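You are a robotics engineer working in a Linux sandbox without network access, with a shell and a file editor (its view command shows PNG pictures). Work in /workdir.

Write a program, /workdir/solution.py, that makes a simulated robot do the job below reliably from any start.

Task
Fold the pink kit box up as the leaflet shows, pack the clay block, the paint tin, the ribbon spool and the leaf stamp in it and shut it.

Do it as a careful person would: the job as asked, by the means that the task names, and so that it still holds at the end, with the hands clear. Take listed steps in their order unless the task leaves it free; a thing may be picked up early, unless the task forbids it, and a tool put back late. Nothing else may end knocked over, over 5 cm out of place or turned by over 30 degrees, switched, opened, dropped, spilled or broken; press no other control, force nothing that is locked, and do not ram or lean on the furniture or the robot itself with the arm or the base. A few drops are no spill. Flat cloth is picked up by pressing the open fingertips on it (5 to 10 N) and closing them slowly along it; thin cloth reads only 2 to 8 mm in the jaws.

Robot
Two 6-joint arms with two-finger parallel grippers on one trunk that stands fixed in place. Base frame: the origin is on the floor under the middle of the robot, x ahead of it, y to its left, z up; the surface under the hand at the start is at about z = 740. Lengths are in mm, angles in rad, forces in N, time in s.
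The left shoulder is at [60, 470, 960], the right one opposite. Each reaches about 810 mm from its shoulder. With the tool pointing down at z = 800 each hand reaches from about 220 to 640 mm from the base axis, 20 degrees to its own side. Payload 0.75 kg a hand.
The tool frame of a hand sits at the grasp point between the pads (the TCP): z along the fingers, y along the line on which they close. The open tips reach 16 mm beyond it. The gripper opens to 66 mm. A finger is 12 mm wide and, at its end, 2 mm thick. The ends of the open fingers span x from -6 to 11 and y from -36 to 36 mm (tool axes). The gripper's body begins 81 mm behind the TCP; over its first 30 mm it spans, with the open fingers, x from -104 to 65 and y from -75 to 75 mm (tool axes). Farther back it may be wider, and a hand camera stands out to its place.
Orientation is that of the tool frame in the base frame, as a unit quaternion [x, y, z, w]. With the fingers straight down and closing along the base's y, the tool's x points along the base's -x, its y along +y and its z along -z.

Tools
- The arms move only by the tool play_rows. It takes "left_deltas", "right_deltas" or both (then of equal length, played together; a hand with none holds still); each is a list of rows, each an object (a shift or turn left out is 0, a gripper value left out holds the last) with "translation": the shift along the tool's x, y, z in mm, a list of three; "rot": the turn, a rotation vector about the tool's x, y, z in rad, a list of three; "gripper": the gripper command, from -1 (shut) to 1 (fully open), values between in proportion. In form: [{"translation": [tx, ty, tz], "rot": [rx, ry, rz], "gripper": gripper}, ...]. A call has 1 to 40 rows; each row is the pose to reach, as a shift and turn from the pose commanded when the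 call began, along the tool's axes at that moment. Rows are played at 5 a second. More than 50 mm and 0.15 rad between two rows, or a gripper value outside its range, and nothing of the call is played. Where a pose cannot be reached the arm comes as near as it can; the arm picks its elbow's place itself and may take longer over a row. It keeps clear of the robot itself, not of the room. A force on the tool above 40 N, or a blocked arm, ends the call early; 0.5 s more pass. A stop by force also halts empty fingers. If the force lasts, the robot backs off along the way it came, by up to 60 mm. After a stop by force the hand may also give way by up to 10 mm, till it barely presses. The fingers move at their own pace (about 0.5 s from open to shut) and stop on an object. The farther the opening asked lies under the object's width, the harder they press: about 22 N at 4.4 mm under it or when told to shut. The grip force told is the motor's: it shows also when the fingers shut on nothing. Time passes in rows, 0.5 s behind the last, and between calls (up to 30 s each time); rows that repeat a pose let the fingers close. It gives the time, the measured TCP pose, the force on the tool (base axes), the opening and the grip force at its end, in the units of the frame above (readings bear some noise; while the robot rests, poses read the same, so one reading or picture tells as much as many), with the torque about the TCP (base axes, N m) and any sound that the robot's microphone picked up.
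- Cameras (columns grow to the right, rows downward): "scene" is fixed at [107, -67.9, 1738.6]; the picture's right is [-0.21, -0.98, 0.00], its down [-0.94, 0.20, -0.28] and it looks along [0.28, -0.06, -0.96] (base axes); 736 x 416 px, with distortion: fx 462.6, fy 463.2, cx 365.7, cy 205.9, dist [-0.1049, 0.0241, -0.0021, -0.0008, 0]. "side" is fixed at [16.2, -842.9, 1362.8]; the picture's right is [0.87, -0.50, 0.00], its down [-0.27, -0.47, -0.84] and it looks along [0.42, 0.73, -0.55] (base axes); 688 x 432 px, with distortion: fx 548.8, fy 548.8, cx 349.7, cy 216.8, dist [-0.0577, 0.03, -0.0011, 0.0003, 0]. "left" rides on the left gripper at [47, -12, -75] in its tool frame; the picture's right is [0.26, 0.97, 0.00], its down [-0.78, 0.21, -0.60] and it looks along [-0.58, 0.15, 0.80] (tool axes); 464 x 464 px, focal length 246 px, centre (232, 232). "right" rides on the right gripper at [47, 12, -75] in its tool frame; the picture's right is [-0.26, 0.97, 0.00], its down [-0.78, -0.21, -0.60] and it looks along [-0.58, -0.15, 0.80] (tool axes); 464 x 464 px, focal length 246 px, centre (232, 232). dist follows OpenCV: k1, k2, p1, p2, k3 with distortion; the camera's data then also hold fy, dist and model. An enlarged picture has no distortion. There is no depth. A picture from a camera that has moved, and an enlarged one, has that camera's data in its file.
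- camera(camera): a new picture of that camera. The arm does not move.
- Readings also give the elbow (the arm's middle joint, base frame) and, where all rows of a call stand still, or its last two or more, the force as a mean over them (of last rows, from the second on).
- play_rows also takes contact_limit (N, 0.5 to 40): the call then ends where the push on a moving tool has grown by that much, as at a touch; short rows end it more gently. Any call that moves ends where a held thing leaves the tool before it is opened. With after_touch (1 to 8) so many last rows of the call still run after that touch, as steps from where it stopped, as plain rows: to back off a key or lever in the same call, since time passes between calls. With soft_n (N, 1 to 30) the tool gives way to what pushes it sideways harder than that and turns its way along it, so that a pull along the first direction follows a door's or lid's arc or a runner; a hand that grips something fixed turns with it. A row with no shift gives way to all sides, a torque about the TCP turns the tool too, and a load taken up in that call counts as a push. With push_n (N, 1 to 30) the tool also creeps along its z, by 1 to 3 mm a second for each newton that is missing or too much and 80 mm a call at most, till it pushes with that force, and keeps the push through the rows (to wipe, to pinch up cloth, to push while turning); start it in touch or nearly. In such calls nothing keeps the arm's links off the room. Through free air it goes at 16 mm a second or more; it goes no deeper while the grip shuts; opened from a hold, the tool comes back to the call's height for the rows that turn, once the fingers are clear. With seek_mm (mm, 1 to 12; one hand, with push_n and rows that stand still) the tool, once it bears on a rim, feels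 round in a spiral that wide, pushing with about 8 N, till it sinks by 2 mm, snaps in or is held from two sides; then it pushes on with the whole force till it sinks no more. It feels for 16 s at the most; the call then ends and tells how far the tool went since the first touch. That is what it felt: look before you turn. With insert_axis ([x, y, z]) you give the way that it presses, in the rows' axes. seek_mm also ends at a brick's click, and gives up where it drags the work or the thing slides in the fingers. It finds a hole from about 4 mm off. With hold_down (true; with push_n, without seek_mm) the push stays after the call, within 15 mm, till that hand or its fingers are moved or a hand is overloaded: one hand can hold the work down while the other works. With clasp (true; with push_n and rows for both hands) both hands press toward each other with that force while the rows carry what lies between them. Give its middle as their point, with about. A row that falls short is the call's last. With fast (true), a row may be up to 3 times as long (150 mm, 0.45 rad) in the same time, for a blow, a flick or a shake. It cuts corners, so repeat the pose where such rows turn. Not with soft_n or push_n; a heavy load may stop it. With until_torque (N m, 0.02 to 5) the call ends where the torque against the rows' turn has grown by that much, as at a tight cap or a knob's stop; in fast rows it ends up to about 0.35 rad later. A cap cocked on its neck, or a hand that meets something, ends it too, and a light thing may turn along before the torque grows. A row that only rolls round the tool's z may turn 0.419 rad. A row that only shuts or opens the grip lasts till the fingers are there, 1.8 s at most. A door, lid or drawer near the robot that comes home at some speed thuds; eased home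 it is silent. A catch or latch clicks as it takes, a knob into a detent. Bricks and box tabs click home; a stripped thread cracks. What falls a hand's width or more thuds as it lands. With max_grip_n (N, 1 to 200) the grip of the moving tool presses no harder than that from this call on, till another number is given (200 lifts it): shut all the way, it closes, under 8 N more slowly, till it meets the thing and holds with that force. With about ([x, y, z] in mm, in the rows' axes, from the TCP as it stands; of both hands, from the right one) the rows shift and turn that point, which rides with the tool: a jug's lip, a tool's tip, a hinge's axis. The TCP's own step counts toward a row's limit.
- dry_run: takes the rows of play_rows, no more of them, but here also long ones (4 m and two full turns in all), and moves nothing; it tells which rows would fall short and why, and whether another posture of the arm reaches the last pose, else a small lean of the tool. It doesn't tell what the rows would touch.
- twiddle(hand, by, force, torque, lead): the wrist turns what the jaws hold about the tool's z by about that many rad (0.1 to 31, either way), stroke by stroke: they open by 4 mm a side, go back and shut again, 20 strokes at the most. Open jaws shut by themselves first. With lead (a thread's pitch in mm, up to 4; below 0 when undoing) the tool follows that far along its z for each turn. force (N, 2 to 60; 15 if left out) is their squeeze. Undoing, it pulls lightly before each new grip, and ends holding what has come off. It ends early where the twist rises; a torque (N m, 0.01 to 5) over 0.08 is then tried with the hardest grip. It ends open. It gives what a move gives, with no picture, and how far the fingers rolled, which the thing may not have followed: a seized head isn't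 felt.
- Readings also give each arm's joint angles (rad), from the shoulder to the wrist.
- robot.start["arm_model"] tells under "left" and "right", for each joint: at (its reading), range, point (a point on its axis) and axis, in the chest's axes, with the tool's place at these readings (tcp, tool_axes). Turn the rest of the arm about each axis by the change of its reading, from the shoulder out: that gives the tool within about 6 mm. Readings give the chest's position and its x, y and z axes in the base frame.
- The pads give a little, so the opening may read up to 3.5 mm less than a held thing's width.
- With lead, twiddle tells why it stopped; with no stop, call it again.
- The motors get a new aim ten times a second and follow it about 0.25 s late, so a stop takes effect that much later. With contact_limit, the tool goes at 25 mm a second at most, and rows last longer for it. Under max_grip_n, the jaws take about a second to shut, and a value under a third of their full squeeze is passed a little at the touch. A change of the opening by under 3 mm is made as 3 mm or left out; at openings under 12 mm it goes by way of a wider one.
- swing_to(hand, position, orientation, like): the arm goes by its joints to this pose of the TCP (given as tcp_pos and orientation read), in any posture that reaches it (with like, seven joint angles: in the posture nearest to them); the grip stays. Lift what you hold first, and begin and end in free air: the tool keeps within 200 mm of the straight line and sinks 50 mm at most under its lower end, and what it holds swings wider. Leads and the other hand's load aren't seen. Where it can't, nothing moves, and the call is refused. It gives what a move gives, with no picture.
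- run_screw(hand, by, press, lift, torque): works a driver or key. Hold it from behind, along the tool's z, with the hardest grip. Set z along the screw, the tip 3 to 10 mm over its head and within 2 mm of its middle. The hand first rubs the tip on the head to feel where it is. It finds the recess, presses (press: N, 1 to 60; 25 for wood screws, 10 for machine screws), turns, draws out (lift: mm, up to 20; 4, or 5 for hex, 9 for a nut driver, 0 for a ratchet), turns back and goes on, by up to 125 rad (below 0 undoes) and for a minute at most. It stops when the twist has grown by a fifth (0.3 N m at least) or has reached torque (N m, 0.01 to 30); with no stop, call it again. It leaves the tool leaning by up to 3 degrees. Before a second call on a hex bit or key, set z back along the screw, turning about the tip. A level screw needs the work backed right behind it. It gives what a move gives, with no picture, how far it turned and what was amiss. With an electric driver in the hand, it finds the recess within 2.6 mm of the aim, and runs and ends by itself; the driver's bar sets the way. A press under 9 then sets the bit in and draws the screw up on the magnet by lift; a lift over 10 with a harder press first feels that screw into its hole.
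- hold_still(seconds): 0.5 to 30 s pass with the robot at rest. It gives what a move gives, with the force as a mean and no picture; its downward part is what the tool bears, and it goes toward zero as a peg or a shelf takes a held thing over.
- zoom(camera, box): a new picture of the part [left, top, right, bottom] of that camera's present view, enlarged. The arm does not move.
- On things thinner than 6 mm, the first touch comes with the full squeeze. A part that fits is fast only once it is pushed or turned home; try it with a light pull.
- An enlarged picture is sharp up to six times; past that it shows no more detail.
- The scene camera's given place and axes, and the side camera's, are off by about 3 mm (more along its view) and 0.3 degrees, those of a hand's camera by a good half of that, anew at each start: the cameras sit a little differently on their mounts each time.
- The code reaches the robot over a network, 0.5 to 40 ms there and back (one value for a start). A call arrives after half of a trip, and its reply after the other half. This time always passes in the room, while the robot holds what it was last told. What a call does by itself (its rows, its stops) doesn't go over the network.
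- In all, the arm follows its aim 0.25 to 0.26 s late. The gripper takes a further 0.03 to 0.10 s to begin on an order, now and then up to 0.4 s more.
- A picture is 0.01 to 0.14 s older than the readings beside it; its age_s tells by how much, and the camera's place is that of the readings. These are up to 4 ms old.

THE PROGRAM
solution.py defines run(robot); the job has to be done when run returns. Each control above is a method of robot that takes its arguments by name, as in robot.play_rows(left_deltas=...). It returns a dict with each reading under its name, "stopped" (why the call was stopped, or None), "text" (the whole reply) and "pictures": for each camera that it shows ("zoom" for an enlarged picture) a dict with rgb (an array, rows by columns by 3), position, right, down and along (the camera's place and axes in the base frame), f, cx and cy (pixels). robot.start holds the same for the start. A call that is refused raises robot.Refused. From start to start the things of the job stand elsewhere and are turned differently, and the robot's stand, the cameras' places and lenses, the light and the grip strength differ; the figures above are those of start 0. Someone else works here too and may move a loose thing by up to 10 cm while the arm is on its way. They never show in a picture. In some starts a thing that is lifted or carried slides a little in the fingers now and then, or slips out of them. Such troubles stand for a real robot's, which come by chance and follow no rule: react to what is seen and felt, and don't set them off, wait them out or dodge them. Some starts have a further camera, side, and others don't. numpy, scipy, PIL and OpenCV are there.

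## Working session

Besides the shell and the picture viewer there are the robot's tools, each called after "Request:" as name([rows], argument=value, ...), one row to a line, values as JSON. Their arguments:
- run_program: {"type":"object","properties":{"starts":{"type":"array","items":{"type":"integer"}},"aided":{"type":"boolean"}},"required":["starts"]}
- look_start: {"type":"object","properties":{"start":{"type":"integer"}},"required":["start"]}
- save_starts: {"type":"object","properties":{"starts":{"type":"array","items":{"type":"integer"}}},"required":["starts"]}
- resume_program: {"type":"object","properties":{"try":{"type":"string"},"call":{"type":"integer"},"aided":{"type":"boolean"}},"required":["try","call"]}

Start 0 reads:
time: 0.0
left_tcp_pos: [351.7, 44.1, 989.9]
left_orientation: [0.001, 1.0, 0.006, -0.004]
left_wrist_force: [0.1, 0.7, 0.5]
left_moment: [0.0, -0.04, 0.02]
left_finger_gap: 66.1
left_gripper_force: 0.1
left_joint angles: [0.97, 0.604, 0.0, 0.911, 0.0, 1.641, 0.969]
left_elbow: [184.0, 289.1, 1173.0]
right_tcp_pos: [353.2, -281.4, 1037.4]
right_orientation: [-0.001, 1.0, -0.003, -0.004]
right_wrist_force: [-1.1, -0.6, -0.3]
right_moment: [0.01, -0.03, 0.02]
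right_finger_gap: 66.1
right_gripper_force: 0.1
right_joint angles: [0.571, -0.026, 0.0, 1.677, 0.0, 1.501, 0.569]
right_elbow: [104.1, -441.9, 1260.9]
chest position: [-0.0, -0.0, 960.0]
chest axes: [[1.0, 0.0, 0.0], [0.0, 1.0, 0.0], [0.0, 0.0, 1.0]]
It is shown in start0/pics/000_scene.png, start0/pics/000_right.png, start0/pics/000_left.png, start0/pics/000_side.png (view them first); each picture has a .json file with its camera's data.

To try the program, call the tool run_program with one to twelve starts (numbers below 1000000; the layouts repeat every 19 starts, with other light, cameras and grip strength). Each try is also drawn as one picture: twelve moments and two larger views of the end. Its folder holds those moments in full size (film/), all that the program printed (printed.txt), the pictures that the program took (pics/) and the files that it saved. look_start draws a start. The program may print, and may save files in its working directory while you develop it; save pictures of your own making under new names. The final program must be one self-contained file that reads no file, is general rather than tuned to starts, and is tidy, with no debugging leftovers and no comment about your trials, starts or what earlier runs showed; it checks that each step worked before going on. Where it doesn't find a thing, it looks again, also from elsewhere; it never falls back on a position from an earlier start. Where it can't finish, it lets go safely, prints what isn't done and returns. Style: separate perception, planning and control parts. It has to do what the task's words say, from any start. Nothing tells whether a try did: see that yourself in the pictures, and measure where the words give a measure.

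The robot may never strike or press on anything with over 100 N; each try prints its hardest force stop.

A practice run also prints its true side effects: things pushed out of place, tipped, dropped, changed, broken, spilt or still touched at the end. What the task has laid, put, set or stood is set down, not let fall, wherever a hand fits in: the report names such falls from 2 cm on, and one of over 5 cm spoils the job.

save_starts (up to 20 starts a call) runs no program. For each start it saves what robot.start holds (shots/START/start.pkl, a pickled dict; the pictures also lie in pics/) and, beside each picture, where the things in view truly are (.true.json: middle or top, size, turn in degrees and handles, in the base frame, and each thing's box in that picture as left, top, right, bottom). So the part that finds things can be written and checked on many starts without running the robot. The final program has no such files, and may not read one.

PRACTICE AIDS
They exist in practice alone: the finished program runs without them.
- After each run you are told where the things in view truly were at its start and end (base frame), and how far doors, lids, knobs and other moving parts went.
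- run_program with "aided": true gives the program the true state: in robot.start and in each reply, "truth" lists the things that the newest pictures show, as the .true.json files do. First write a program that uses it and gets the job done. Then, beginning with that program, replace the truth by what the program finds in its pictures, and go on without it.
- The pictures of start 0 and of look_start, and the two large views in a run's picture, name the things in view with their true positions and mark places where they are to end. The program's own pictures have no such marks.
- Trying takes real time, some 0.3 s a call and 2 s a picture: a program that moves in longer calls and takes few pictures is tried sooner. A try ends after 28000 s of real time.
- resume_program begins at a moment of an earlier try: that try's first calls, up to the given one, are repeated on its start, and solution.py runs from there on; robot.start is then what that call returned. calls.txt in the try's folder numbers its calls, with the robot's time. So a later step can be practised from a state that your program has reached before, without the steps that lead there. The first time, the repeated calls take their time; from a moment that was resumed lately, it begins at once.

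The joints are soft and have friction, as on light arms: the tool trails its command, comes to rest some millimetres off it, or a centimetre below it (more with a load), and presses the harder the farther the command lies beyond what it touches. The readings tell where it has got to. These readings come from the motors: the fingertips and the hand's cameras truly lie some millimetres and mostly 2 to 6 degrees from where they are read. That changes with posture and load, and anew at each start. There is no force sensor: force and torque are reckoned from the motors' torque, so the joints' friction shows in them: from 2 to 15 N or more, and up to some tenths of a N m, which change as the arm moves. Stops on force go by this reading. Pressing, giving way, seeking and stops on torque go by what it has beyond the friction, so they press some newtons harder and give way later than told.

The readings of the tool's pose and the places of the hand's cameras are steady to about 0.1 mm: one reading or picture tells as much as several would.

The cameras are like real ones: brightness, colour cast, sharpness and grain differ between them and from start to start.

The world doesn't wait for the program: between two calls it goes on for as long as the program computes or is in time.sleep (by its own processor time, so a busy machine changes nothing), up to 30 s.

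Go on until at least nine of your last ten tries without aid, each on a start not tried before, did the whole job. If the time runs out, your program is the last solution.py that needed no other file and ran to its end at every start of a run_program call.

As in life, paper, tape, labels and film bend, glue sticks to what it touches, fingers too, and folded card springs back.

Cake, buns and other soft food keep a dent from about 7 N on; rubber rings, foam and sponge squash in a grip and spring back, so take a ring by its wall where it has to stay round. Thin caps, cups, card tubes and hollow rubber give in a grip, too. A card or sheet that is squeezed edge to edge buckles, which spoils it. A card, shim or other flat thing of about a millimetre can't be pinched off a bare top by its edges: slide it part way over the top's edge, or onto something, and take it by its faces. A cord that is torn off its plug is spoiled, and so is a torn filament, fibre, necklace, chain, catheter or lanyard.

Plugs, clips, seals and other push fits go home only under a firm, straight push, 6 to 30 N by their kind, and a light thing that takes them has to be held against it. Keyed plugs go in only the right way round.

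```bash
cd /workdir; ls -laR . | head -50; cat start0/pics/*.json; nproc; free -g; python3 -c "import cv2, scipy, numpy; print(cv2.__version__, scipy.__version__, numpy.__version__)"; pip list 2>/dev/null
```

```text
.:
total 16
drwxr-xr-x  4 agent agent 4096 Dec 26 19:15 .
drwxr-xr-x 22 root  root  4096 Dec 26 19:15 ..
drwxr-xr-x  2 agent agent 4096 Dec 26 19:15 pics
drwxr-xr-x  3 agent agent 4096 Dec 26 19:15 start0

./pics:
total 8
drwxr-xr-x 2 agent agent 4096 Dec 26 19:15 .
drwxr-xr-x 4 agent agent 4096 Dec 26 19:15 ..

./start0:
total 12
drwxr-xr-x 3 agent agent 4096 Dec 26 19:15 .
drwxr-xr-x 4 agent agent 4096 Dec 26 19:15 ..
drwxr-xr-x 2 agent agent 4096 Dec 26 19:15 pics

./start0/pics:
total 1372
drwxr-xr-x 2 agent agent   4096 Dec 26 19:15 .
drwxr-xr-x 3 agent agent   4096 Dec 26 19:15 ..
-rw-r--r-- 1 agent agent    194 Jan  1  1970 000_left.json
-rw-r--r-- 1 agent agent 306871 Jan  1  1970 000_left.png
-rw-r--r-- 1 agent agent    197 Jan  1  1970 000_right.json
-rw-r--r-- 1 agent agent 308624 Jan  1  1970 000_right.png
-rw-r--r-- 1 agent agent    275 Jan  1  1970 000_scene.json
-rw-r--r-- 1 agent agent 369943 Jan  1  1970 000_scene.png
-rw-r--r-- 1 agent agent    272 Jan  1  1970 000_side.json
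-rw-r--r-- 1 agent agent 388022 Jan  1  1970 000_side.png
{"position": [305.1, 30.6, 1066.1], "right": [-0.2541, 0.9671, 0.0131], "down": [0.7804, 0.1969, 0.5935], "along": [0.5714, 0.161, -0.8048], "f": 245.5, "cx": 232.0, "cy": 232.0, "age_s": 0.053}{"position": [306.9, -269.2, 1113.4], "right": [0.2548, 0.967, -0.0082], "down": [0.7811, -0.2009, 0.5912], "along": [0.5699, -0.157, -0.8065], "f": 245.5, "cx": 232.0, "cy": 232.0, "age_s": 0.034}{"position": [107.0, -67.9, 1738.6], "right": [-0.2116, -0.9773, 0.0], "down": [-0.9374, 0.203, -0.283], "along": [0.2766, -0.0599, -0.9591], "f": 462.6, "cx": 365.7, "cy": 205.9, "fy": 463.2, "dist": [-0.1049, 0.0241, -0.0021, -0.0008, 0], "model": "radial", "age_s": 0.087}{"position": [16.2, -842.9, 1362.8], "right": [0.8669, -0.4985, 0.0], "down": [-0.2727, -0.4742, -0.8371], "along": [0.4173, 0.7257, -0.547], "f": 548.8, "cx": 349.7, "cy": 216.8, "fy": 548.8, "dist": [-0.0577, 0.03, -0.0011, 0.0003, 0], "model": "radial", "age_s": 0.106}2
               total        used        free      shared  buff/cache   available
Mem:               3           0           3           0           0           3
Swap:              0           0           0
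4.12.0 1.16.1 2.3.5
```

View /workdir/start0/pics/000_scene.png

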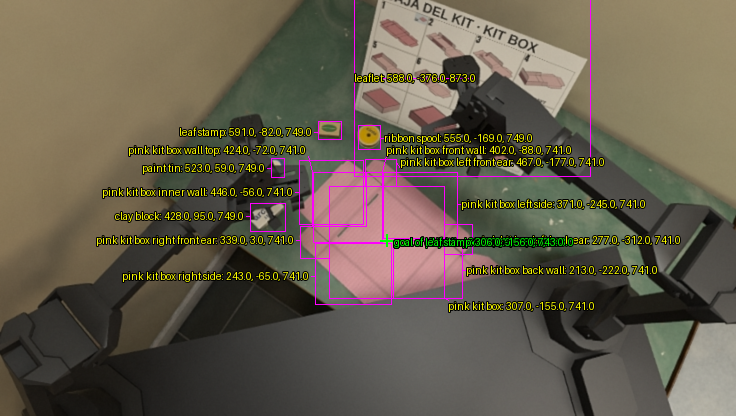

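View /workdir/start0/pics/000_right.png

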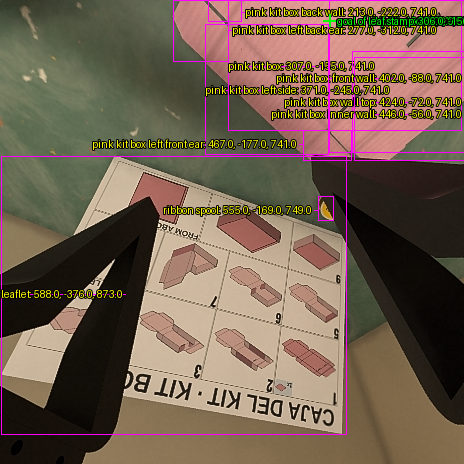

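View /workdir/start0/pics/000_left.png

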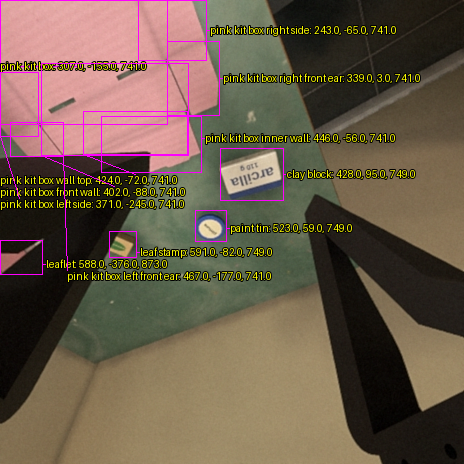

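View /workdir/start0/pics/000_side.png

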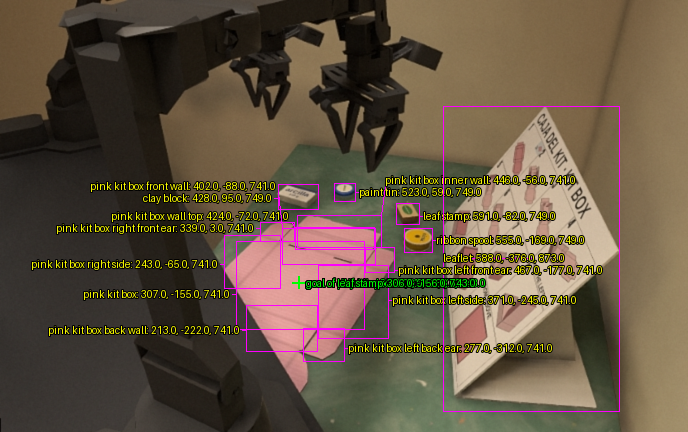

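Request:
save_starts(starts=[0,1,2,3,4,5,6,7,8,9,10,11,12,13,14,15,16,17,18])

```text
shots/0: start.pkl, pics/000_scene.true.json, pics/000_right.true.json, pics/000_left.true.json, pics/000_side.true.json
shots/1: start.pkl, pics/000_scene.true.json, pics/000_right.true.json, pics/000_left.true.json, pics/000_side.true.json
shots/2: start.pkl, pics/000_scene.true.json, pics/000_right.true.json, pics/000_left.true.json, pics/000_side.true.json
shots/3: start.pkl, pics/000_scene.true.json, pics/000_right.true.json, pics/000_left.true.json, pics/000_side.true.json
shots/4: start.pkl, pics/000_scene.true.json, pics/000_right.true.json, pics/000_left.true.json, pics/000_side.true.json
shots/5: start.pkl, pics/000_scene.true.json, pics/000_right.true.json, pics/000_left.true.json, pics/000_side.true.json
shots/6: start.pkl, pics/000_scene.true.json, pics/000_right.true.json, pics/000_left.true.json, pics/000_side.true.json
shots/7: start.pkl, pics/000_scene.true.json, pics/000_right.true.json, pics/000_left.true.json, pics/000_side.true.json
shots/8: start.pkl, pics/000_scene.true.json, pics/000_right.true.json, pics/000_left.true.json, pics/000_side.true.json
shots/9: start.pkl, pics/000_scene.true.json, pics/000_right.true.json, pics/000_left.true.json, pics/000_side.true.json
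shots/10: start.pkl, pics/000_scene.true.json, pics/000_right.true.json, pics/000_left.true.json, pics/000_side.true.json
shots/11: start.pkl, pics/000_scene.true.json, pics/000_right.true.json, pics/000_left.true.json, pics/000_side.true.json
shots/12: start.pkl, pics/000_scene.true.json, pics/000_right.true.json, pics/000_left.true.json, pics/000_side.true.json
shots/13: start.pkl, pics/000_scene.true.json, pics/000_right.true.json, pics/000_left.true.json, pics/000_side.true.json
shots/14: start.pkl, pics/000_scene.true.json, pics/000_right.true.json, pics/000_left.true.json, pics/000_side.true.json
shots/15: start.pkl, pics/000_scene.true.json, pics/000_right.true.json, pics/000_left.true.json, pics/000_side.true.json
shots/16: start.pkl, pics/000_scene.true.json, pics/000_right.true.json, pics/000_left.true.json, pics/000_side.true.json
shots/17: start.pkl, pics/000_scene.true.json, pics/000_right.true.json, pics/000_left.true.json, pics/000_side.true.json
shots/18: start.pkl, pics/000_scene.true.json, pics/000_right.true.json, pics/000_left.true.json, pics/000_side.true.json
```

```bash
cd /workdir; ls shots/0/pics; cat shots/0/pics/000_scene.true.json; echo; python3 -c "
import pickle
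d=pickle.load(open('shots/0/start.pkl','rb'))
for k,v in d.items():
    if k=='pictures':
        for c,p in v.items(): print(c,{a:(b if a!='rgb' else b.shape) for a,b in p.items()})
    else: print(k,':',v)
"
```

```text
000_left.json
000_left.png
000_left.true.json
000_right.json
000_right.png
000_right.true.json
000_scene.json
000_scene.png
000_scene.true.json
000_side.json
000_side.png
000_side.true.json
{"time_s": 0.0, "things": [{"name": "pink kit box", "centre": [307.0, -155.0, 741.0], "size": [173.0, 183.0, 3.0], "yaw": 125.0, "tilt": 0, "foot_top_z": [740.0, 743.0], "box": [329, 186, 444, 298]}, {"name": "clay block", "centre": [428.0, 95.0, 749.0], "size": [75.0, 50.0, 18.0], "yaw": -58.0, "tilt": 0, "foot_top_z": [740.0, 758.0], "box": [250, 203, 285, 231]}, {"name": "pink kit box inside", "top": [306.0, -156.0, 743.0], "size": [146.0, 146.0], "yaw": 125.0}, {"name": "paint tin", "centre": [523.0, 59.0, 749.0], "size": [46.0, 46.0, 19.0], "yaw": -125.0, "tilt": 0, "foot_top_z": [740.0, 759.0], "box": [271, 158, 284, 177]}, {"name": "ribbon spool", "centre": [555.0, -169.0, 749.0], "size": [52.0, 52.0, 18.0], "yaw": -138.0, "tilt": 0, "foot_top_z": [740.0, 758.0], "box": [358, 125, 380, 149]}, {"name": "leaf stamp", "centre": [591.0, -82.0, 749.0], "size": [50.0, 34.0, 19.0], "yaw": -108.0, "tilt": 0, "foot_top_z": [740.0, 759.0], "box": [318, 121, 341, 139]}, {"name": "pink kit box right front ear", "centre": [339.0, 3.0, 741.0], "handles": [[360.0, 13.0, 741.0]], "moves": "turns", "axis": [0.58, -0.82, 0.0], "pivot": [315.0, -13.0, 741.0], "now": -0.0, "shut_open": [90.0, 0.0], "box": [300, 226, 329, 258]}, {"name": "pink kit box wall top", "centre": [424.0, -72.0, 741.0], "moves": "turns", "axis": [0.58, -0.82, 0.0], "pivot": [421.0, -74.0, 741.0], "now": -0.0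, "shut_open": [90.0, 0.0], "box": [312, 172, 366, 226]}, {"name": "pink kit box inner wall", "centre": [446.0, -56.0, 741.0], "handles": [[459.0, -47.0, 741.0]], "moves": "turns", "axis": [0.58, -0.82, 0.0], "pivot": [427.0, -70.0, 741.0], "now": 0.0, "shut_open": [90.0, 0.0], "box": [299, 160, 363, 224]}, {"name": "pink kit box front wall", "centre": [402.0, -88.0, 741.0], "moves": "turns", "axis": [0.58, -0.82, 0.0], "pivot": [382.0, -102.0, 741.0], "now": -0.0, "shut_open": [90.0, 0.0], "box": [313, 172, 382, 242]}, {"name": "pink kit box right side", "centre": [243.0, -65.0, 741.0], "moves": "turns", "axis": [0.82, 0.58, 0.0], "pivot": [257.0, -84.0, 741.0], "now": 0.0, "shut_open": [90.0, 0.0], "box": [315, 243, 391, 304]}, {"name": "pink kit box left side", "centre": [371.0, -245.0, 741.0], "moves": "turns", "axis": [-0.82, -0.58, 0.0], "pivot": [357.0, -225.0, 741.0], "now": 0.0, "shut_open": [90.0, 0.0], "box": [383, 172, 457, 238]}, {"name": "pink kit box left back ear", "centre": [277.0, -312.0, 741.0], "handles": [[255.0, -316.0, 741.0]], "moves": "turns", "axis": [-0.58, 0.82, 0.0], "pivot": [300.0, -297.0, 741.0], "now": 0.0, "shut_open": [90.0, 0.0], "box": [444, 224, 472, 254]}, {"name": "leaflet", "centre": [588.0, -376.0, 873.0], "size": [420.0, 193.0, 265.0], "yaw": -126.0, "tilt": 0, "foot_top_z": [740.0, 1005.0], "box": [354, -17, 590, 176]}, {"name": "pink kit box left front ear", "centre": [467.0, -177.0, 741.0], "handles": [[480.0, -156.0, 741.0]], "moves": "turns", "axis": [0.58, -0.82, 0.0], "pivot": [444.0, -195.0, 741.0], "now": -0.0, "shut_open": [90.0, 0.0], "box": [365, 159, 396, 186]}, {"name": "pink kit box back wall", "centre": [213.0, -222.0, 741.0], "moves": "turns", "axis": [-0.58, 0.82, 0.0], "pivot": [233.0, -208.0, 741.0], "now": -0.0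, "shut_open": [90.0, 0.0], "box": [393, 240, 462, 298]}]}
stopped : None
text : time: 0.0
left_tcp_pos: [351.7, 44.1, 989.9]
left_orientation: [0.001, 1.0, 0.006, -0.004]
left_wrist_force: [0.1, 0.7, 0.5]
left_moment: [0.0, -0.04, 0.02]
left_finger_gap: 66.1
left_gripper_force: 0.1
left_joint angles: [0.97, 0.604, 0.0, 0.911, 0.0, 1.641, 0.969]
left_elbow: [184.0, 289.1, 1173.0]
right_tcp_pos: [353.2, -281.4, 1037.4]
right_orientation: [-0.001, 1.0, -0.003, -0.004]
right_wrist_force: [-1.1, -0.6, -0.3]
right_moment: [0.01, -0.03, 0.02]
right_finger_gap: 66.1
right_gripper_force: 0.1
right_joint angles: [0.571, -0.026, 0.0, 1.677, 0.0, 1.501, 0.569]
right_elbow: [104.1, -441.9, 1260.9]
chest position: [-0.0, -0.0, 960.0]
chest axes: [[1.0, 0.0, 0.0], [0.0, 1.0, 0.0], [0.0, 0.0, 1.0]]
time : 0.0
left_tcp_pos : [351.7, 44.1, 989.9]
left_orientation : [0.001, 1.0, 0.006, -0.004]
left_wrist_force : [0.1, 0.7, 0.5]
left_moment : [0.0, -0.04, 0.02]
left_finger_gap : 66.1
left_gripper_force : 0.1
left_joint angles : [0.97, 0.604, 0.0, 0.911, 0.0, 1.641, 0.969]
left_elbow : [184.0, 289.1, 1173.0]
right_tcp_pos : [353.2, -281.4, 1037.4]
right_orientation : [-0.001, 1.0, -0.003, -0.004]
right_wrist_force : [-1.1, -0.6, -0.3]
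right_moment : [0.01, -0.03, 0.02]
right_finger_gap : 66.1
right_gripper_force : 0.1
right_joint angles : [0.571, -0.026, 0.0, 1.677, 0.0, 1.501, 0.569]
right_elbow : [104.1, -441.9, 1260.9]
chest position : [-0.0, -0.0, 960.0]
chest axes : [[1.0, 0.0, 0.0], [0.0, 1.0, 0.0], [0.0, 0.0, 1.0]]
scene {'position': array([ 107. ,  -67.9, 1738.6]), 'right': array([-0.2116, -0.9773,  0.    ]), 'down': array([-0.9374,  0.203 , -0.283 ]), 'along': array([ 0.2766, -0.0599, -0.9591]), 'f': 462.6, 'cx': 365.7, 'cy': 205.9, 'fy': 463.2, 'dist': array([-0.1049,  0.0241, -0.0021, -0.0008,  0.    ]), 'model': 'radial', 'age_s': 0.087, 'rgb': (416, 736, 3)}
right {'position': array([ 306.9, -269.2, 1113.4]), 'right': array([ 0.2548,  0.967 , -0.0082]), 'down': array([ 0.7811, -0.2009,  0.5912]), 'along': array([ 0.5699, -0.157 , -0.8065]), 'f': 245.5, 'cx': 232.0, 'cy': 232.0, 'age_s': 0.034, 'rgb': (464, 464, 3)}
left {'position': array([ 305.1,   30.6, 1066.1]), 'right': array([-0.2541,  0.9671,  0.0131]), 'down': array([0.7804, 0.1969, 0.5935]), 'along': array([ 0.5714,  0.161 , -0.8048]), 'f': 245.5, 'cx': 232.0, 'cy': 232.0, 'age_s': 0.053, 'rgb': (464, 464, 3)}
side {'position': array([  16.2, -842.9, 1362.8]), 'right': array([ 0.8669, -0.4985,  0.    ]), 'down': array([-0.2727, -0.4742, -0.8371]), 'along': array([ 0.4173,  0.7257, -0.547 ]), 'f': 548.8, 'cx': 349.7, 'cy': 216.8, 'fy': 548.8, 'dist': array([-0.0577,  0.03  , -0.0011,  0.0003,  0.    ]), 'model': 'radial', 'age_s': 0.106, 'rgb': (432, 688, 3)}
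arm_model : {'left': {'at': [0.97075, 0.60458, 0.0, 0.91071, -0.00052, 1.64131, 0.96813], 'range': [[-3.05433, 3.05433], [-1.81514, 1.22173], [0.0, 0.0], [0.03491, 3.10669], [-3.05433, 3.05433], [-1.8326, 2.19911], [-3.05433, 3.05433]], 'point': [[60.0, 470.0, -48.1], [60.0, 470.0, 0.0], [60.0, 470.0, 0.0], [184.0, 288.8, 213.0], [296.7, 124.0, 224.1], [353.1, 41.6, 229.6], [352.3, 42.9, 124.9]], 'axis': [[0.0, 0.0, -1.0], [0.8253, 0.5647, 0.0], [0.0, 0.0, 0.0], [0.8253, 0.5647, 0.0], [-0.5638, 0.824, -0.0556], [0.8253, 0.5647, 0.0004], [0.0081, -0.0126, 0.9999]], 'slides': [False, False, False, False, False, False, False], 'tcp': [351.6, 44.1, 29.9], 'tool_axes': [[-1.0, 0.0018, 0.0073], [0.0019, 0.9999, 0.0125], [-0.0073, 0.0126, -0.9999]]}, 'right': {'at': [0.57125, -0.02583, 0.0, 1.67656, 0.00035, 1.50186, 0.56915], 'range': [[-3.05433, 3.05433], [-1.81514, 1.22173], [0.0, 0.0], [0.03491, 3.10669], [-3.05433, 3.05433], [-1.8326, 2.19911], [-3.05433, 3.05433]], 'point': [[60.0, -470.0, -48.0], [60.0, -470.0, 0.0], [60.0, -470.0, 0.0], [103.6, -442.0, 301.4], [271.3, -334.2, 285.5], [355.1, -280.3, 277.5], [354.1, -280.9, 172.7]], 'axis': [[0.0, 0.0, 1.0], [-0.5407, 0.8412, 0.0], [0.0, 0.0, 0.0], [-0.5407, 0.8412, 0.0], [0.8385, 0.539, -0.0799], [-0.5407, 0.8412, 0.0004], [-0.0095, -0.0056, -0.9999]], 'slides': [False, False, False, False, False, False, False], 'tcp': [353.3, -281.4, 77.7], 'tool_axes': [[-1.0, -0.0013, 0.0087], [-0.0013, 1.0, -0.0056], [-0.0087, -0.0056, -0.9999]]}}
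```

```bash
cd /workdir; mkdir -p tmp; python3 -c "
from PIL import Image, ImageDraw
for k,(a,b) in enumerate([(0,6),(6,12),(12,19)]):
    W=Image.new('RGB',(736*2,416*4 if b-a>6 else 416*3))
    for i in range(a,b):
        im=Image.open(f'shots/{i}/pics/000_scene.png'); print(i,im.size)
        ImageDraw.Draw(im).text((5,5),str(i),fill='yellow')
        W.paste(im,(736*((i-a)%2),416*((i-a)//2)))
    W.save(f'tmp/scenes{k}.png')
"
```

```text
0 (736, 416)
1 (736, 416)
2 (736, 416)
3 (736, 416)
4 (736, 416)
5 (736, 416)
6 (736, 416)
7 (736, 416)
8 (736, 416)
9 (736, 416)
10 (736, 416)
11 (736, 416)
12 (736, 416)
13 (736, 416)
14 (736, 416)
15 (736, 416)
16 (736, 416)
17 (736, 416)
18 (736, 416)
```

View /workdir/tmp/scenes0.png

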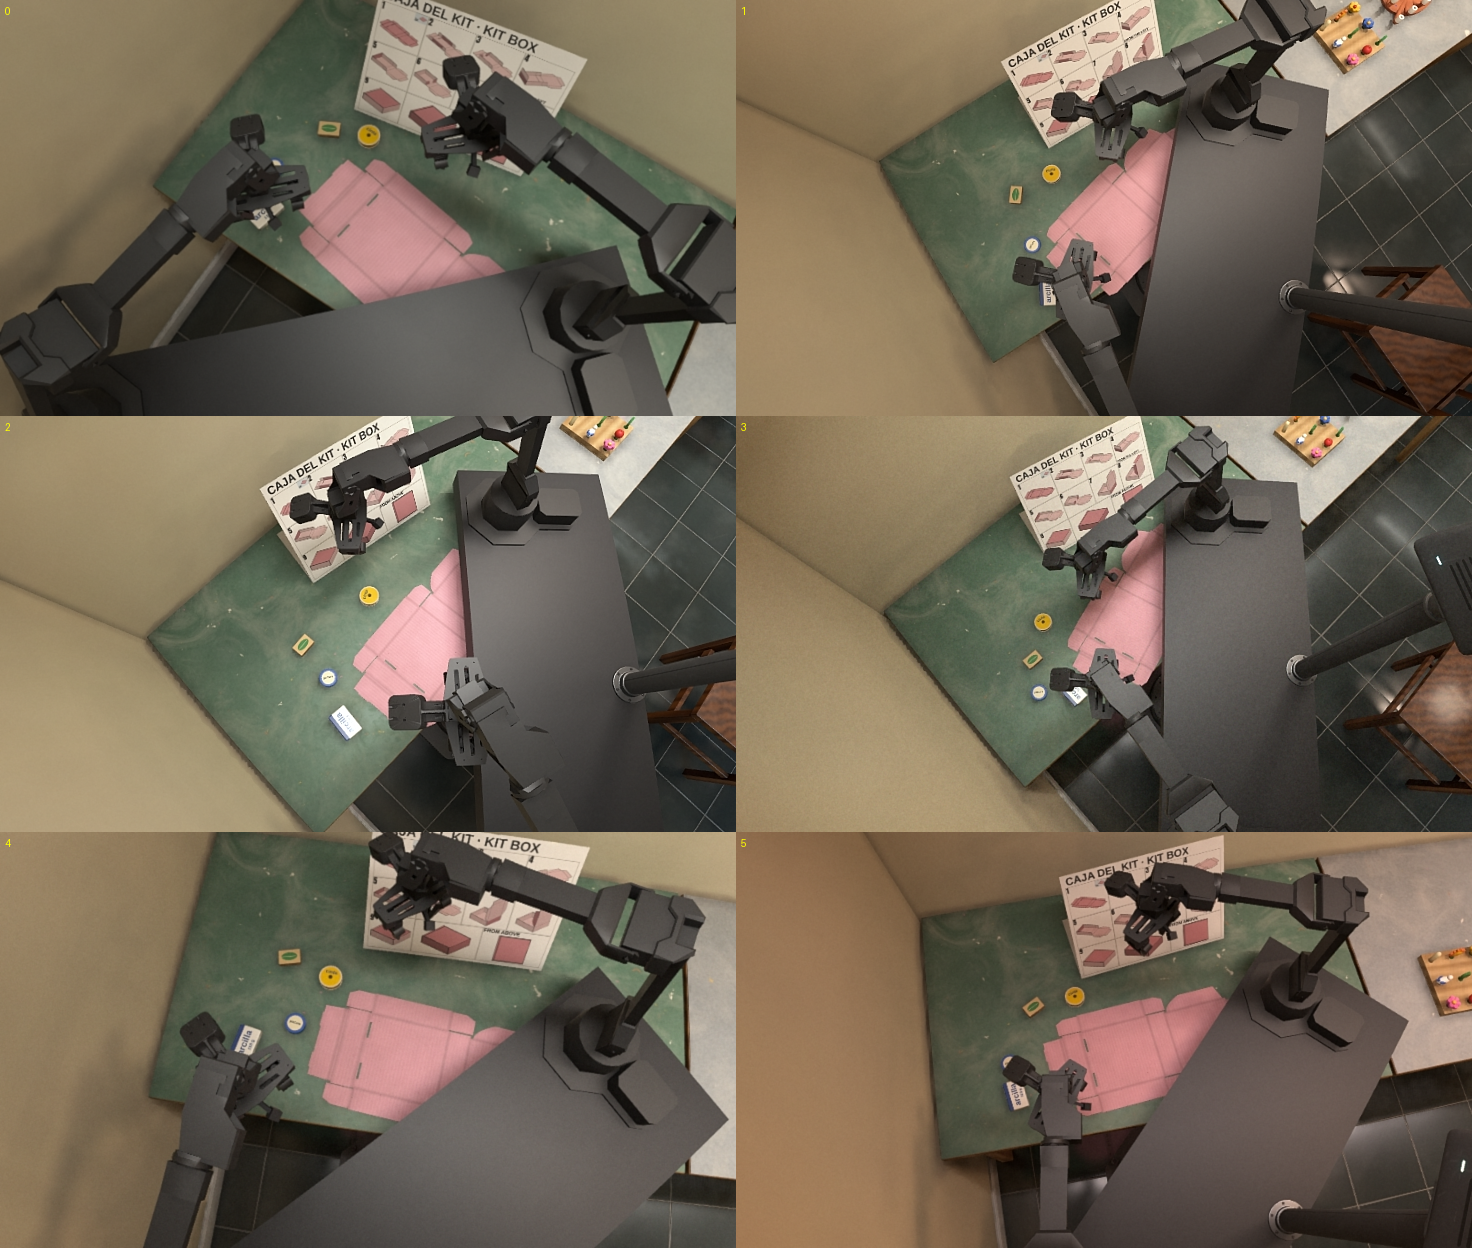

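View /workdir/tmp/scenes1.png

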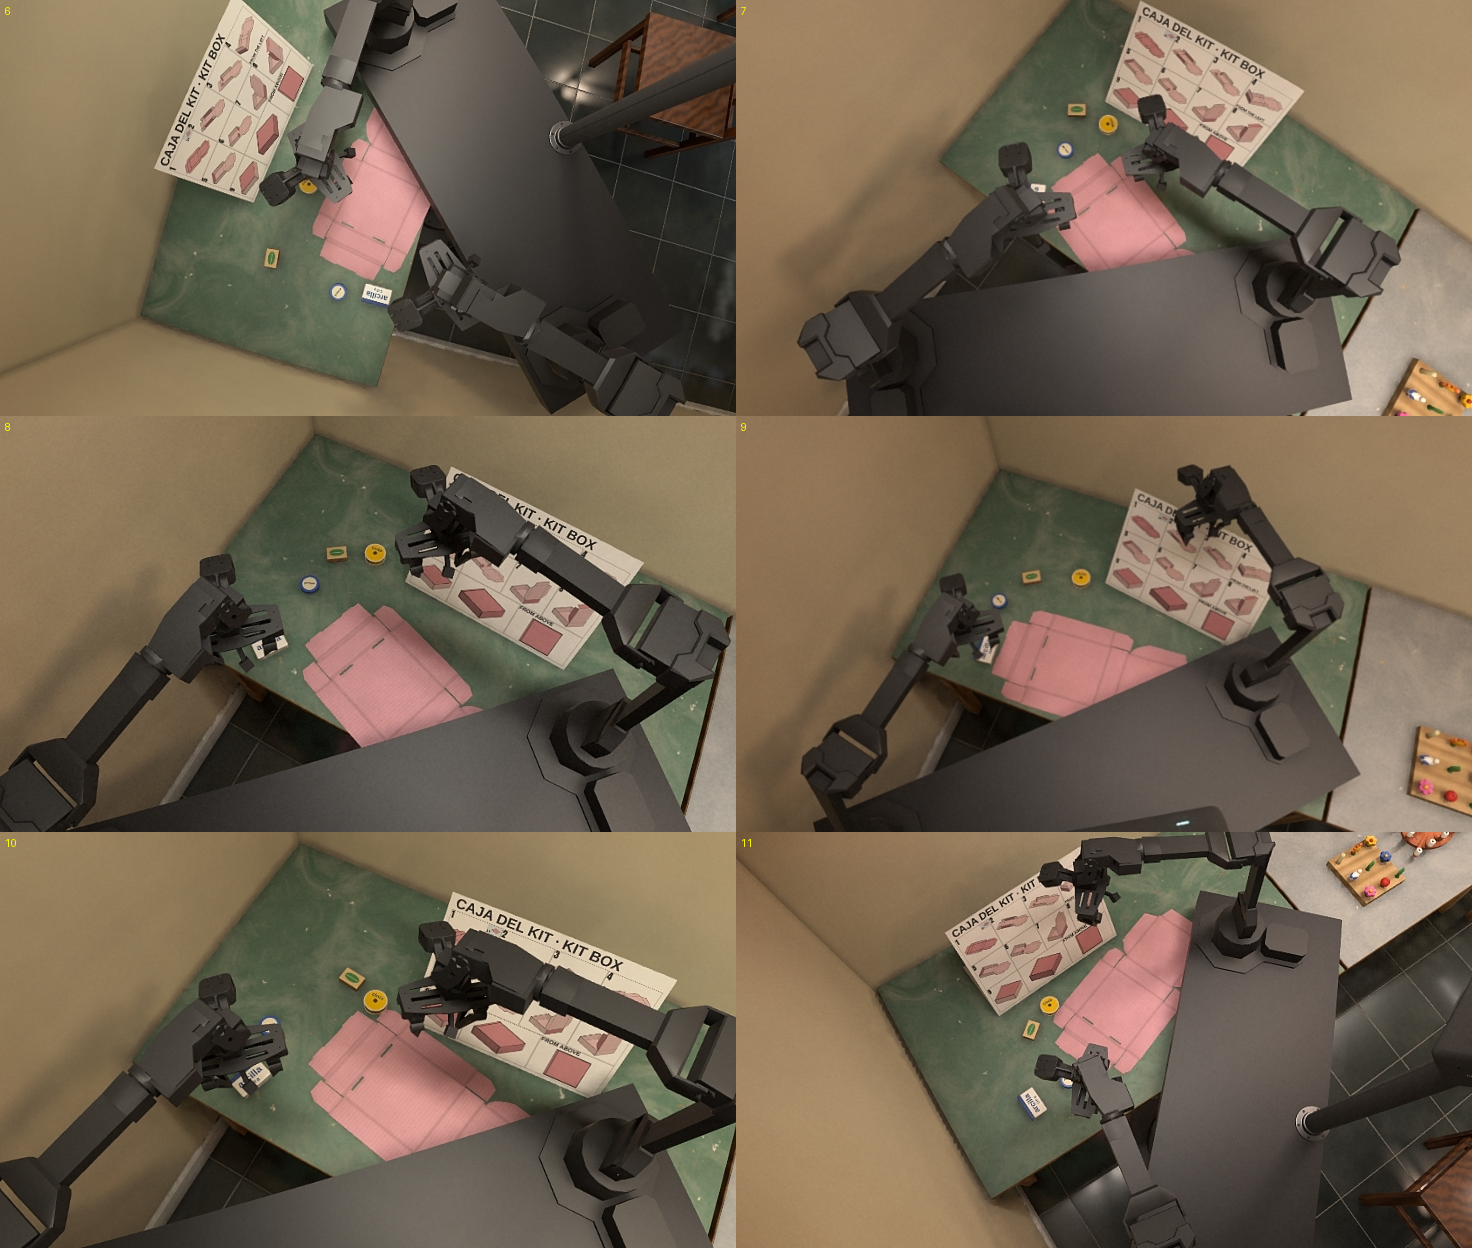

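View /workdir/tmp/scenes2.png

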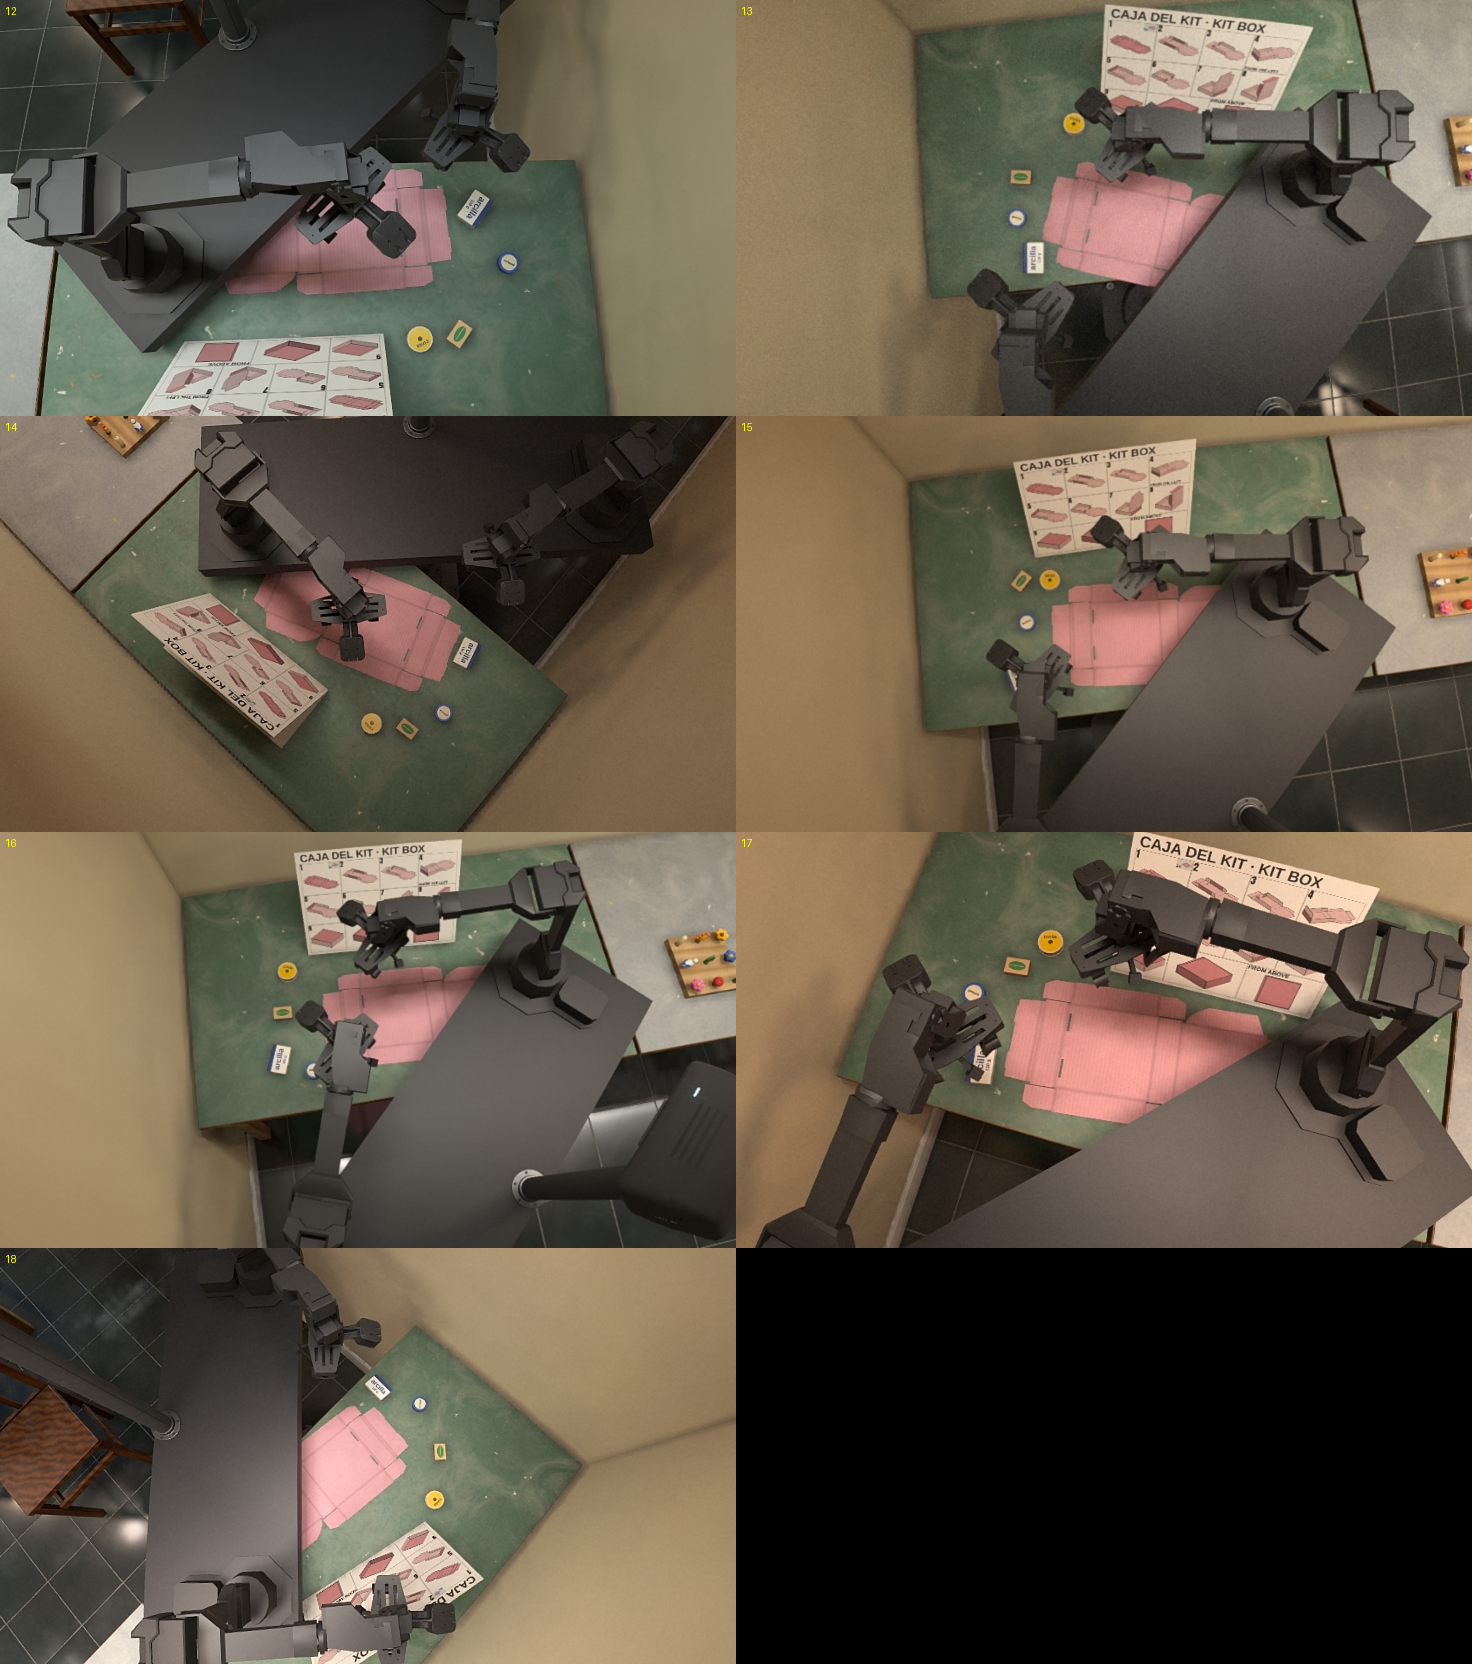

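```bash
cd /workdir; cat > tmp/tab.py <<'E'
import json,glob,pickle,numpy as np
for i in range(19):
    T={}
    for f in glob.glob(f'shots/{i}/pics/*.true.json'):
        for t in json.load(open(f))['things']: T[t['name']]=t
    b=T['pink kit box']; c=np.array(b['centre']); 
    fw=T['pink kit box front wall']; ax=np.array(fw['axis']); 
    yaw=np.radians(b['yaw'])
    u=np.array([np.sin(yaw),-np.cos(yaw),0]); v=np.array([np.cos(yaw),np.sin(yaw),0])
    d=pickle.load(open(f'shots/{i}/start.pkl','rb'))
    print(i,'box',b['centre'],b['size'],b['yaw'],'leaflet',T['leaflet']['centre'],T['leaflet']['yaw'], 'L',d['left_tcp_pos'],'R',d['right_tcp_pos'], d['chest position'])
    print('    ',[(n.split()[0],T[n]['centre'][:2],T[n]['size'],T[n]['yaw']) for n in ['clay block','paint tin','ribbon spool','leaf stamp'] if n in T])
    if i in (0,11,12,17):
        for n,t in T.items():
            if 'pivot' in t:
                f=lambda p:np.round([(np.array(p)-c)@u,(np.array(p)-c)@v,p[2]],1)
                print('       ',n,'c',f(t['centre']),'piv',f(t['pivot']),'ax',np.round([np.array(t['axis'])@u,np.array(t['axis'])@v],2),t['shut_open'],[f(h) for h in t.get('handles',[])])
E
python3 tmp/tab.py
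```

```text
0 box [307.0, -155.0, 741.0] [173.0, 183.0, 3.0] 125.0 leaflet [588.0, -376.0, 873.0] -126.0 L [351.7, 44.1, 989.9] R [353.2, -281.4, 1037.4] [-0.0, -0.0, 960.0]
     [('clay', [428.0, 95.0], [75.0, 50.0, 18.0], -58.0), ('paint', [523.0, 59.0], [46.0, 46.0, 19.0], -125.0), ('ribbon', [555.0, -169.0], [52.0, 52.0, 18.0], -138.0), ('leaf', [591.0, -82.0], [50.0, 34.0, 19.0], -108.0)]
        pink kit box right front ear c [116.8 111.1 741. ] piv [ 88.  111.7 741. ] ax [ 0. -1.] [90.0, 0.0] [array([139.8, 107.2, 741. ])]
        pink kit box wall top c [143.4   0.9 741. ] piv [139.8   1.  741. ] ax [ 0. -1.] [90.0, 0.0] []
        pink kit box inner wall c [170.6   1.4 741. ] piv [147.1   0.8 741. ] ax [ 0. -1.] [90.0, 0.0] [array([186.5,   1.3, 741. ])]
        pink kit box front wall c [1.162e+02 4.000e-01 7.410e+02] piv [9.18e+01 4.00e-01 7.41e+02] ax [ 0. -1.] [90.0, 0.0] []
        pink kit box right side c [ -0.8 110.4 741. ] piv [-2.00e-01  8.68e+01  7.41e+02] ax [1. 0.] [90.0, 0.0] []
        pink kit box left side c [   0.8 -110.4  741. ] piv [  0.8 -86.  741. ] ax [-1. -0.] [90.0, 0.0] []
        pink kit box left back ear c [-114.6 -111.4  741. ] piv [ -87.2 -112.3  741. ] ax [-0.  1.] [90.0, 0.0] [array([-134.9, -102.1,  741. ])]
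        pink kit box left front ear c [ 118.4 -109.8  741. ] piv [  89.3 -111.3  741. ] ax [ 0. -1.] [90.0, 0.0] [array([ 141.1, -100. ,  741. ])]
        pink kit box back wall c [-115.4   -1.   741. ] piv [-91.  -1. 741.] ax [-0.  1.] [90.0, 0.0] []Traceback (most recent call last):
  File "/workdir/tmp/tab.py", line 11, in <module>
    print(i,'box',b['centre'],b['size'],b['yaw'],'leaflet',T['leaflet']['centre'],T['leaflet']['yaw'], 'L',d['left_tcp_pos'],'R',d['right_tcp_pos'], d['chest position'])
                                                           ~^^^^^^^^^^^
KeyError: 'leaflet'
```

```bash
cd /workdir; cat > solution.py <<'E'
import numpy as np
from PIL import Image
def run(robot):
    print([m for m in dir(robot) if not m.startswith('_')])
    print(robot.start.get('truth'))
    for cam,box in [('side',[440,100,620,260]),('side',[440,240,620,400]),('side',[200,180,420,400]),('scene',[290,140,480,310])]:
        r=robot.zoom(camera=cam,box=box)
        print(r['text'])
        p=r['pictures']['zoom']; print({k:(v if k!='rgb' else v.shape) for k,v in p.items()})
    r=robot.zoom(camera='right',box=[150,200,350,400])
E
```

```text
(no output)
```

Request:
run_program(starts=[0], aided=true)

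```text
start 0: the program ran to its end; ended at 0 s after 5 calls; force stops 0; side effects: none; picture: runs/002_start0/film.png
truly, at the start (base frame, mm): pink kit box middle [307.0, -155.0, 741.0], turned 125.0 degrees; clay block middle [428.0, 95.0, 749.0], turned -58.0 degrees; pink kit box inside top [306.0, -156.0, 743.0], turned 125.0 degrees; paint tin middle [523.0, 59.0, 749.0], turned -125.0 degrees; ribbon spool middle [555.0, -169.0, 749.0], turned -138.0 degrees; leaf stamp middle [591.0, -82.0, 749.0], turned -108.0 degrees; pink kit box right front ear middle [339.0, 3.0, 741.0], turned to -0.0 degrees (shut 90.0, open 0.0); pink kit box wall top middle [424.0, -72.0, 741.0], turned to -0.0 degrees (shut 90.0, open 0.0); pink kit box inner wall middle [446.0, -56.0, 741.0], turned to 0.0 degrees (shut 90.0, open 0.0); pink kit box front wall middle [402.0, -88.0, 741.0], turned to -0.0 degrees (shut 90.0, open 0.0); pink kit box right side middle [243.0, -65.0, 741.0], turned to 0.0 degrees (shut 90.0, open 0.0); pink kit box left side middle [371.0, -245.0, 741.0], turned to 0.0 degrees (shut 90.0, open 0.0); pink kit box left back ear middle [277.0, -312.0, 741.0], turned to 0.0 degrees (shut 90.0, open 0.0); leaflet middle [588.0, -376.0, 873.0], turned -126.0 degrees; pink kit box left front ear middle [467.0, -177.0, 741.0], turned to -0.0 degrees (shut 90.0, open 0.0); pink kit box back wall middle [213.0, -222.0, 741.0], turned to -0.0 degrees (shut 90.0, open 0.0)
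truly, at the end (base frame, mm): pink kit box middle [307.0, -155.0, 741.0], turned 125.0 degrees; clay block middle [428.0, 95.0, 749.0], turned -58.0 degrees; pink kit box inside top [306.0, -156.0, 743.0], turned 125.0 degrees; paint tin middle [523.0, 59.0, 749.0], turned -125.0 degrees; ribbon spool middle [555.0, -169.0, 749.0], turned -138.0 degrees; leaf stamp middle [591.0, -82.0, 749.0], turned -108.0 degrees; pink kit box right front ear middle [339.0, 3.0, 741.0], turned to -0.0 degrees (shut 90.0, open 0.0); pink kit box wall top middle [424.0, -72.0, 741.0], turned to -0.0 degrees (shut 90.0, open 0.0); pink kit box inner wall middle [446.0, -56.0, 741.0], turned to 0.0 degrees (shut 90.0, open 0.0); pink kit box front wall middle [402.0, -88.0, 741.0], turned to -0.0 degrees (shut 90.0, open 0.0); pink kit box right side middle [243.0, -65.0, 741.0], turned to 0.0 degrees (shut 90.0, open 0.0); pink kit box left side middle [371.0, -245.0, 741.0], turned to 0.0 degrees (shut 90.0, open 0.0); pink kit box left back ear middle [277.0, -312.0, 741.0], turned to 0.0 degrees (shut 90.0, open 0.0); leaflet middle [588.0, -376.0, 873.0], turned -126.0 degrees; pink kit box left front ear middle [467.0, -177.0, 741.0], turned to -0.0 degrees (shut 90.0, open 0.0); pink kit box back wall middle [213.0, -222.0, 741.0], turned to -0.0 degrees (shut 90.0, open 0.0)
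truly, parts that move: pink kit box right front ear turns from 90 (shut) to 0 (open) degrees: -0 at the start, -0 to -0 on the way, -0 at the end; pink kit box wall top turns from 90 (shut) to 0 (open) degrees: -0 at the start, -0 to -0 on the way, -0 at the end; pink kit box inner wall turns from 90 (shut) to 0 (open) degrees: 0 at the start, 0 to 0 on the way, 0 at the end; pink kit box front wall turns from 90 (shut) to 0 (open) degrees: -0 at the start, -0 to -0 on the way, -0 at the end; pink kit box right side turns from 90 (shut) to 0 (open) degrees: 0 at the start, 0 to 0 on the way, 0 at the end; pink kit box left side turns from 90 (shut) to 0 (open) degrees: 0 at the start, 0 to 0 on the way, 0 at the end; pink kit box left back ear turns from 90 (shut) to 0 (open) degrees: 0 at the start, 0 to 0 on the way, 0 at the end; pink kit box left front ear turns from 90 (shut) to 0 (open) degrees: -0 at the start, -0 to -0 on the way, -0 at the end
1.0], 'moves': 'turns', 'axis': [0.58, -0.82, 0.0], 'pivot': [382.0, -102.0, 741.0], 'now': -0.0, 'shut_open': [90.0, 0.0]}, {'name': 'pink kit box right side', 'centre': [243.0, -65.0, 741.0], 'moves': 'turns', 'axis': [0.82, 0.58, 0.0], 'pivot': [257.0, -84.0, 741.0], 'now': 0.0, 'shut_open': [90.0, 0.0]}, {'name': 'pink kit box left side', 'centre': [371.0, -245.0, 741.0], 'moves': 'turns', 'axis': [-0.82, -0.58, 0.0], 'pivot': [357.0, -225.0, 741.0], 'now': 0.0, 'shut_open': [90.0, 0.0]}, {'name': 'pink kit box left back ear', 'centre': [277.0, -312.0, 741.0], 'handles': [[255.0, -316.0, 741.0]], 'moves': 'turns', 'axis': [-0.58, 0.82, 0.0], 'pivot': [300.0, -297.0, 741.0], 'now': 0.0, 'shut_open': [90.0, 0.0]}, {'name': 'leaflet', 'centre': [588.0, -376.0, 873.0], 'size': [420.0, 193.0, 265.0], 'yaw': -126.0, 'tilt':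 0, 'foot_top_z': [740.0, 1005.0]}, {'name': 'pink kit box left front ear', 'centre': [467.0, -177.0, 741.0], 'handles': [[480.0, -156.0, 741.0]], 'moves': 'turns', 'axis': [0.58, -0.82, 0.0], 'pivot': [444.0, -195.0, 741.0], 'now': -0.0, 'shut_open': [90.0, 0.0]}, {'name': 'pink kit box back wall', 'centre': [213.0, -222.0, 741.0], 'moves': 'turns', 'axis': [-0.58, 0.82, 0.0], 'pivot': [233.0, -208.0, 741.0], 'now': -0.0, 'shut_open': [90.0, 0.0]}]
2.67 times; it has an f, cx and cy of its own
{'position': array([  16.2, -842.9, 1362.8]), 'right': array([ 0.8669, -0.4985,  0.    ]), 'down': array([-0.2727, -0.4742, -0.8371]), 'along': array([ 0.4173,  0.7257, -0.547 ]), 'f': 1466.1, 'cx': -143.0, 'cy': 315.8, 'age_s': 0.109, 'rgb': (433, 688, 3)}
2.65 times; it has an f, cx and cy of its own
{'position': array([  16.2, -842.9, 1362.8]), 'right': array([ 0.8669, -0.4985,  0.    ]), 'down': array([-0.2727, -0.4742, -0.8371]), 'along': array([ 0.4173,  0.7257, -0.547 ]), 'f': 1454.2, 'cx': -140.4, 'cy': -61.7, 'age_s': 0.083, 'rgb': (433, 688, 3)}
1.95 times; it has an f, cx and cy of its own
{'position': array([  16.2, -842.9, 1362.8]), 'right': array([ 0.8669, -0.4985,  0.    ]), 'down': array([-0.2727, -0.4742, -0.8371]), 'along': array([ 0.4173,  0.7257, -0.547 ]), 'f': 1069.7, 'cx': 422.4, 'cy': 71.9, 'age_s': 0.076, 'rgb': (433, 688, 3)}
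2.42 times; it has an f, cx and cy of its own
{'position': array([ 107. ,  -67.9, 1738.6]), 'right': array([-0.2116, -0.9773,  0.    ]), 'down': array([-0.9374,  0.203 , -0.283 ]), 'along': array([ 0.2766, -0.0599, -0.9591]), 'f': 1120.2, 'cx': 320.1, 'cy': 160.5, 'age_s': 0.097, 'rgb': (416, 736, 3)}
```

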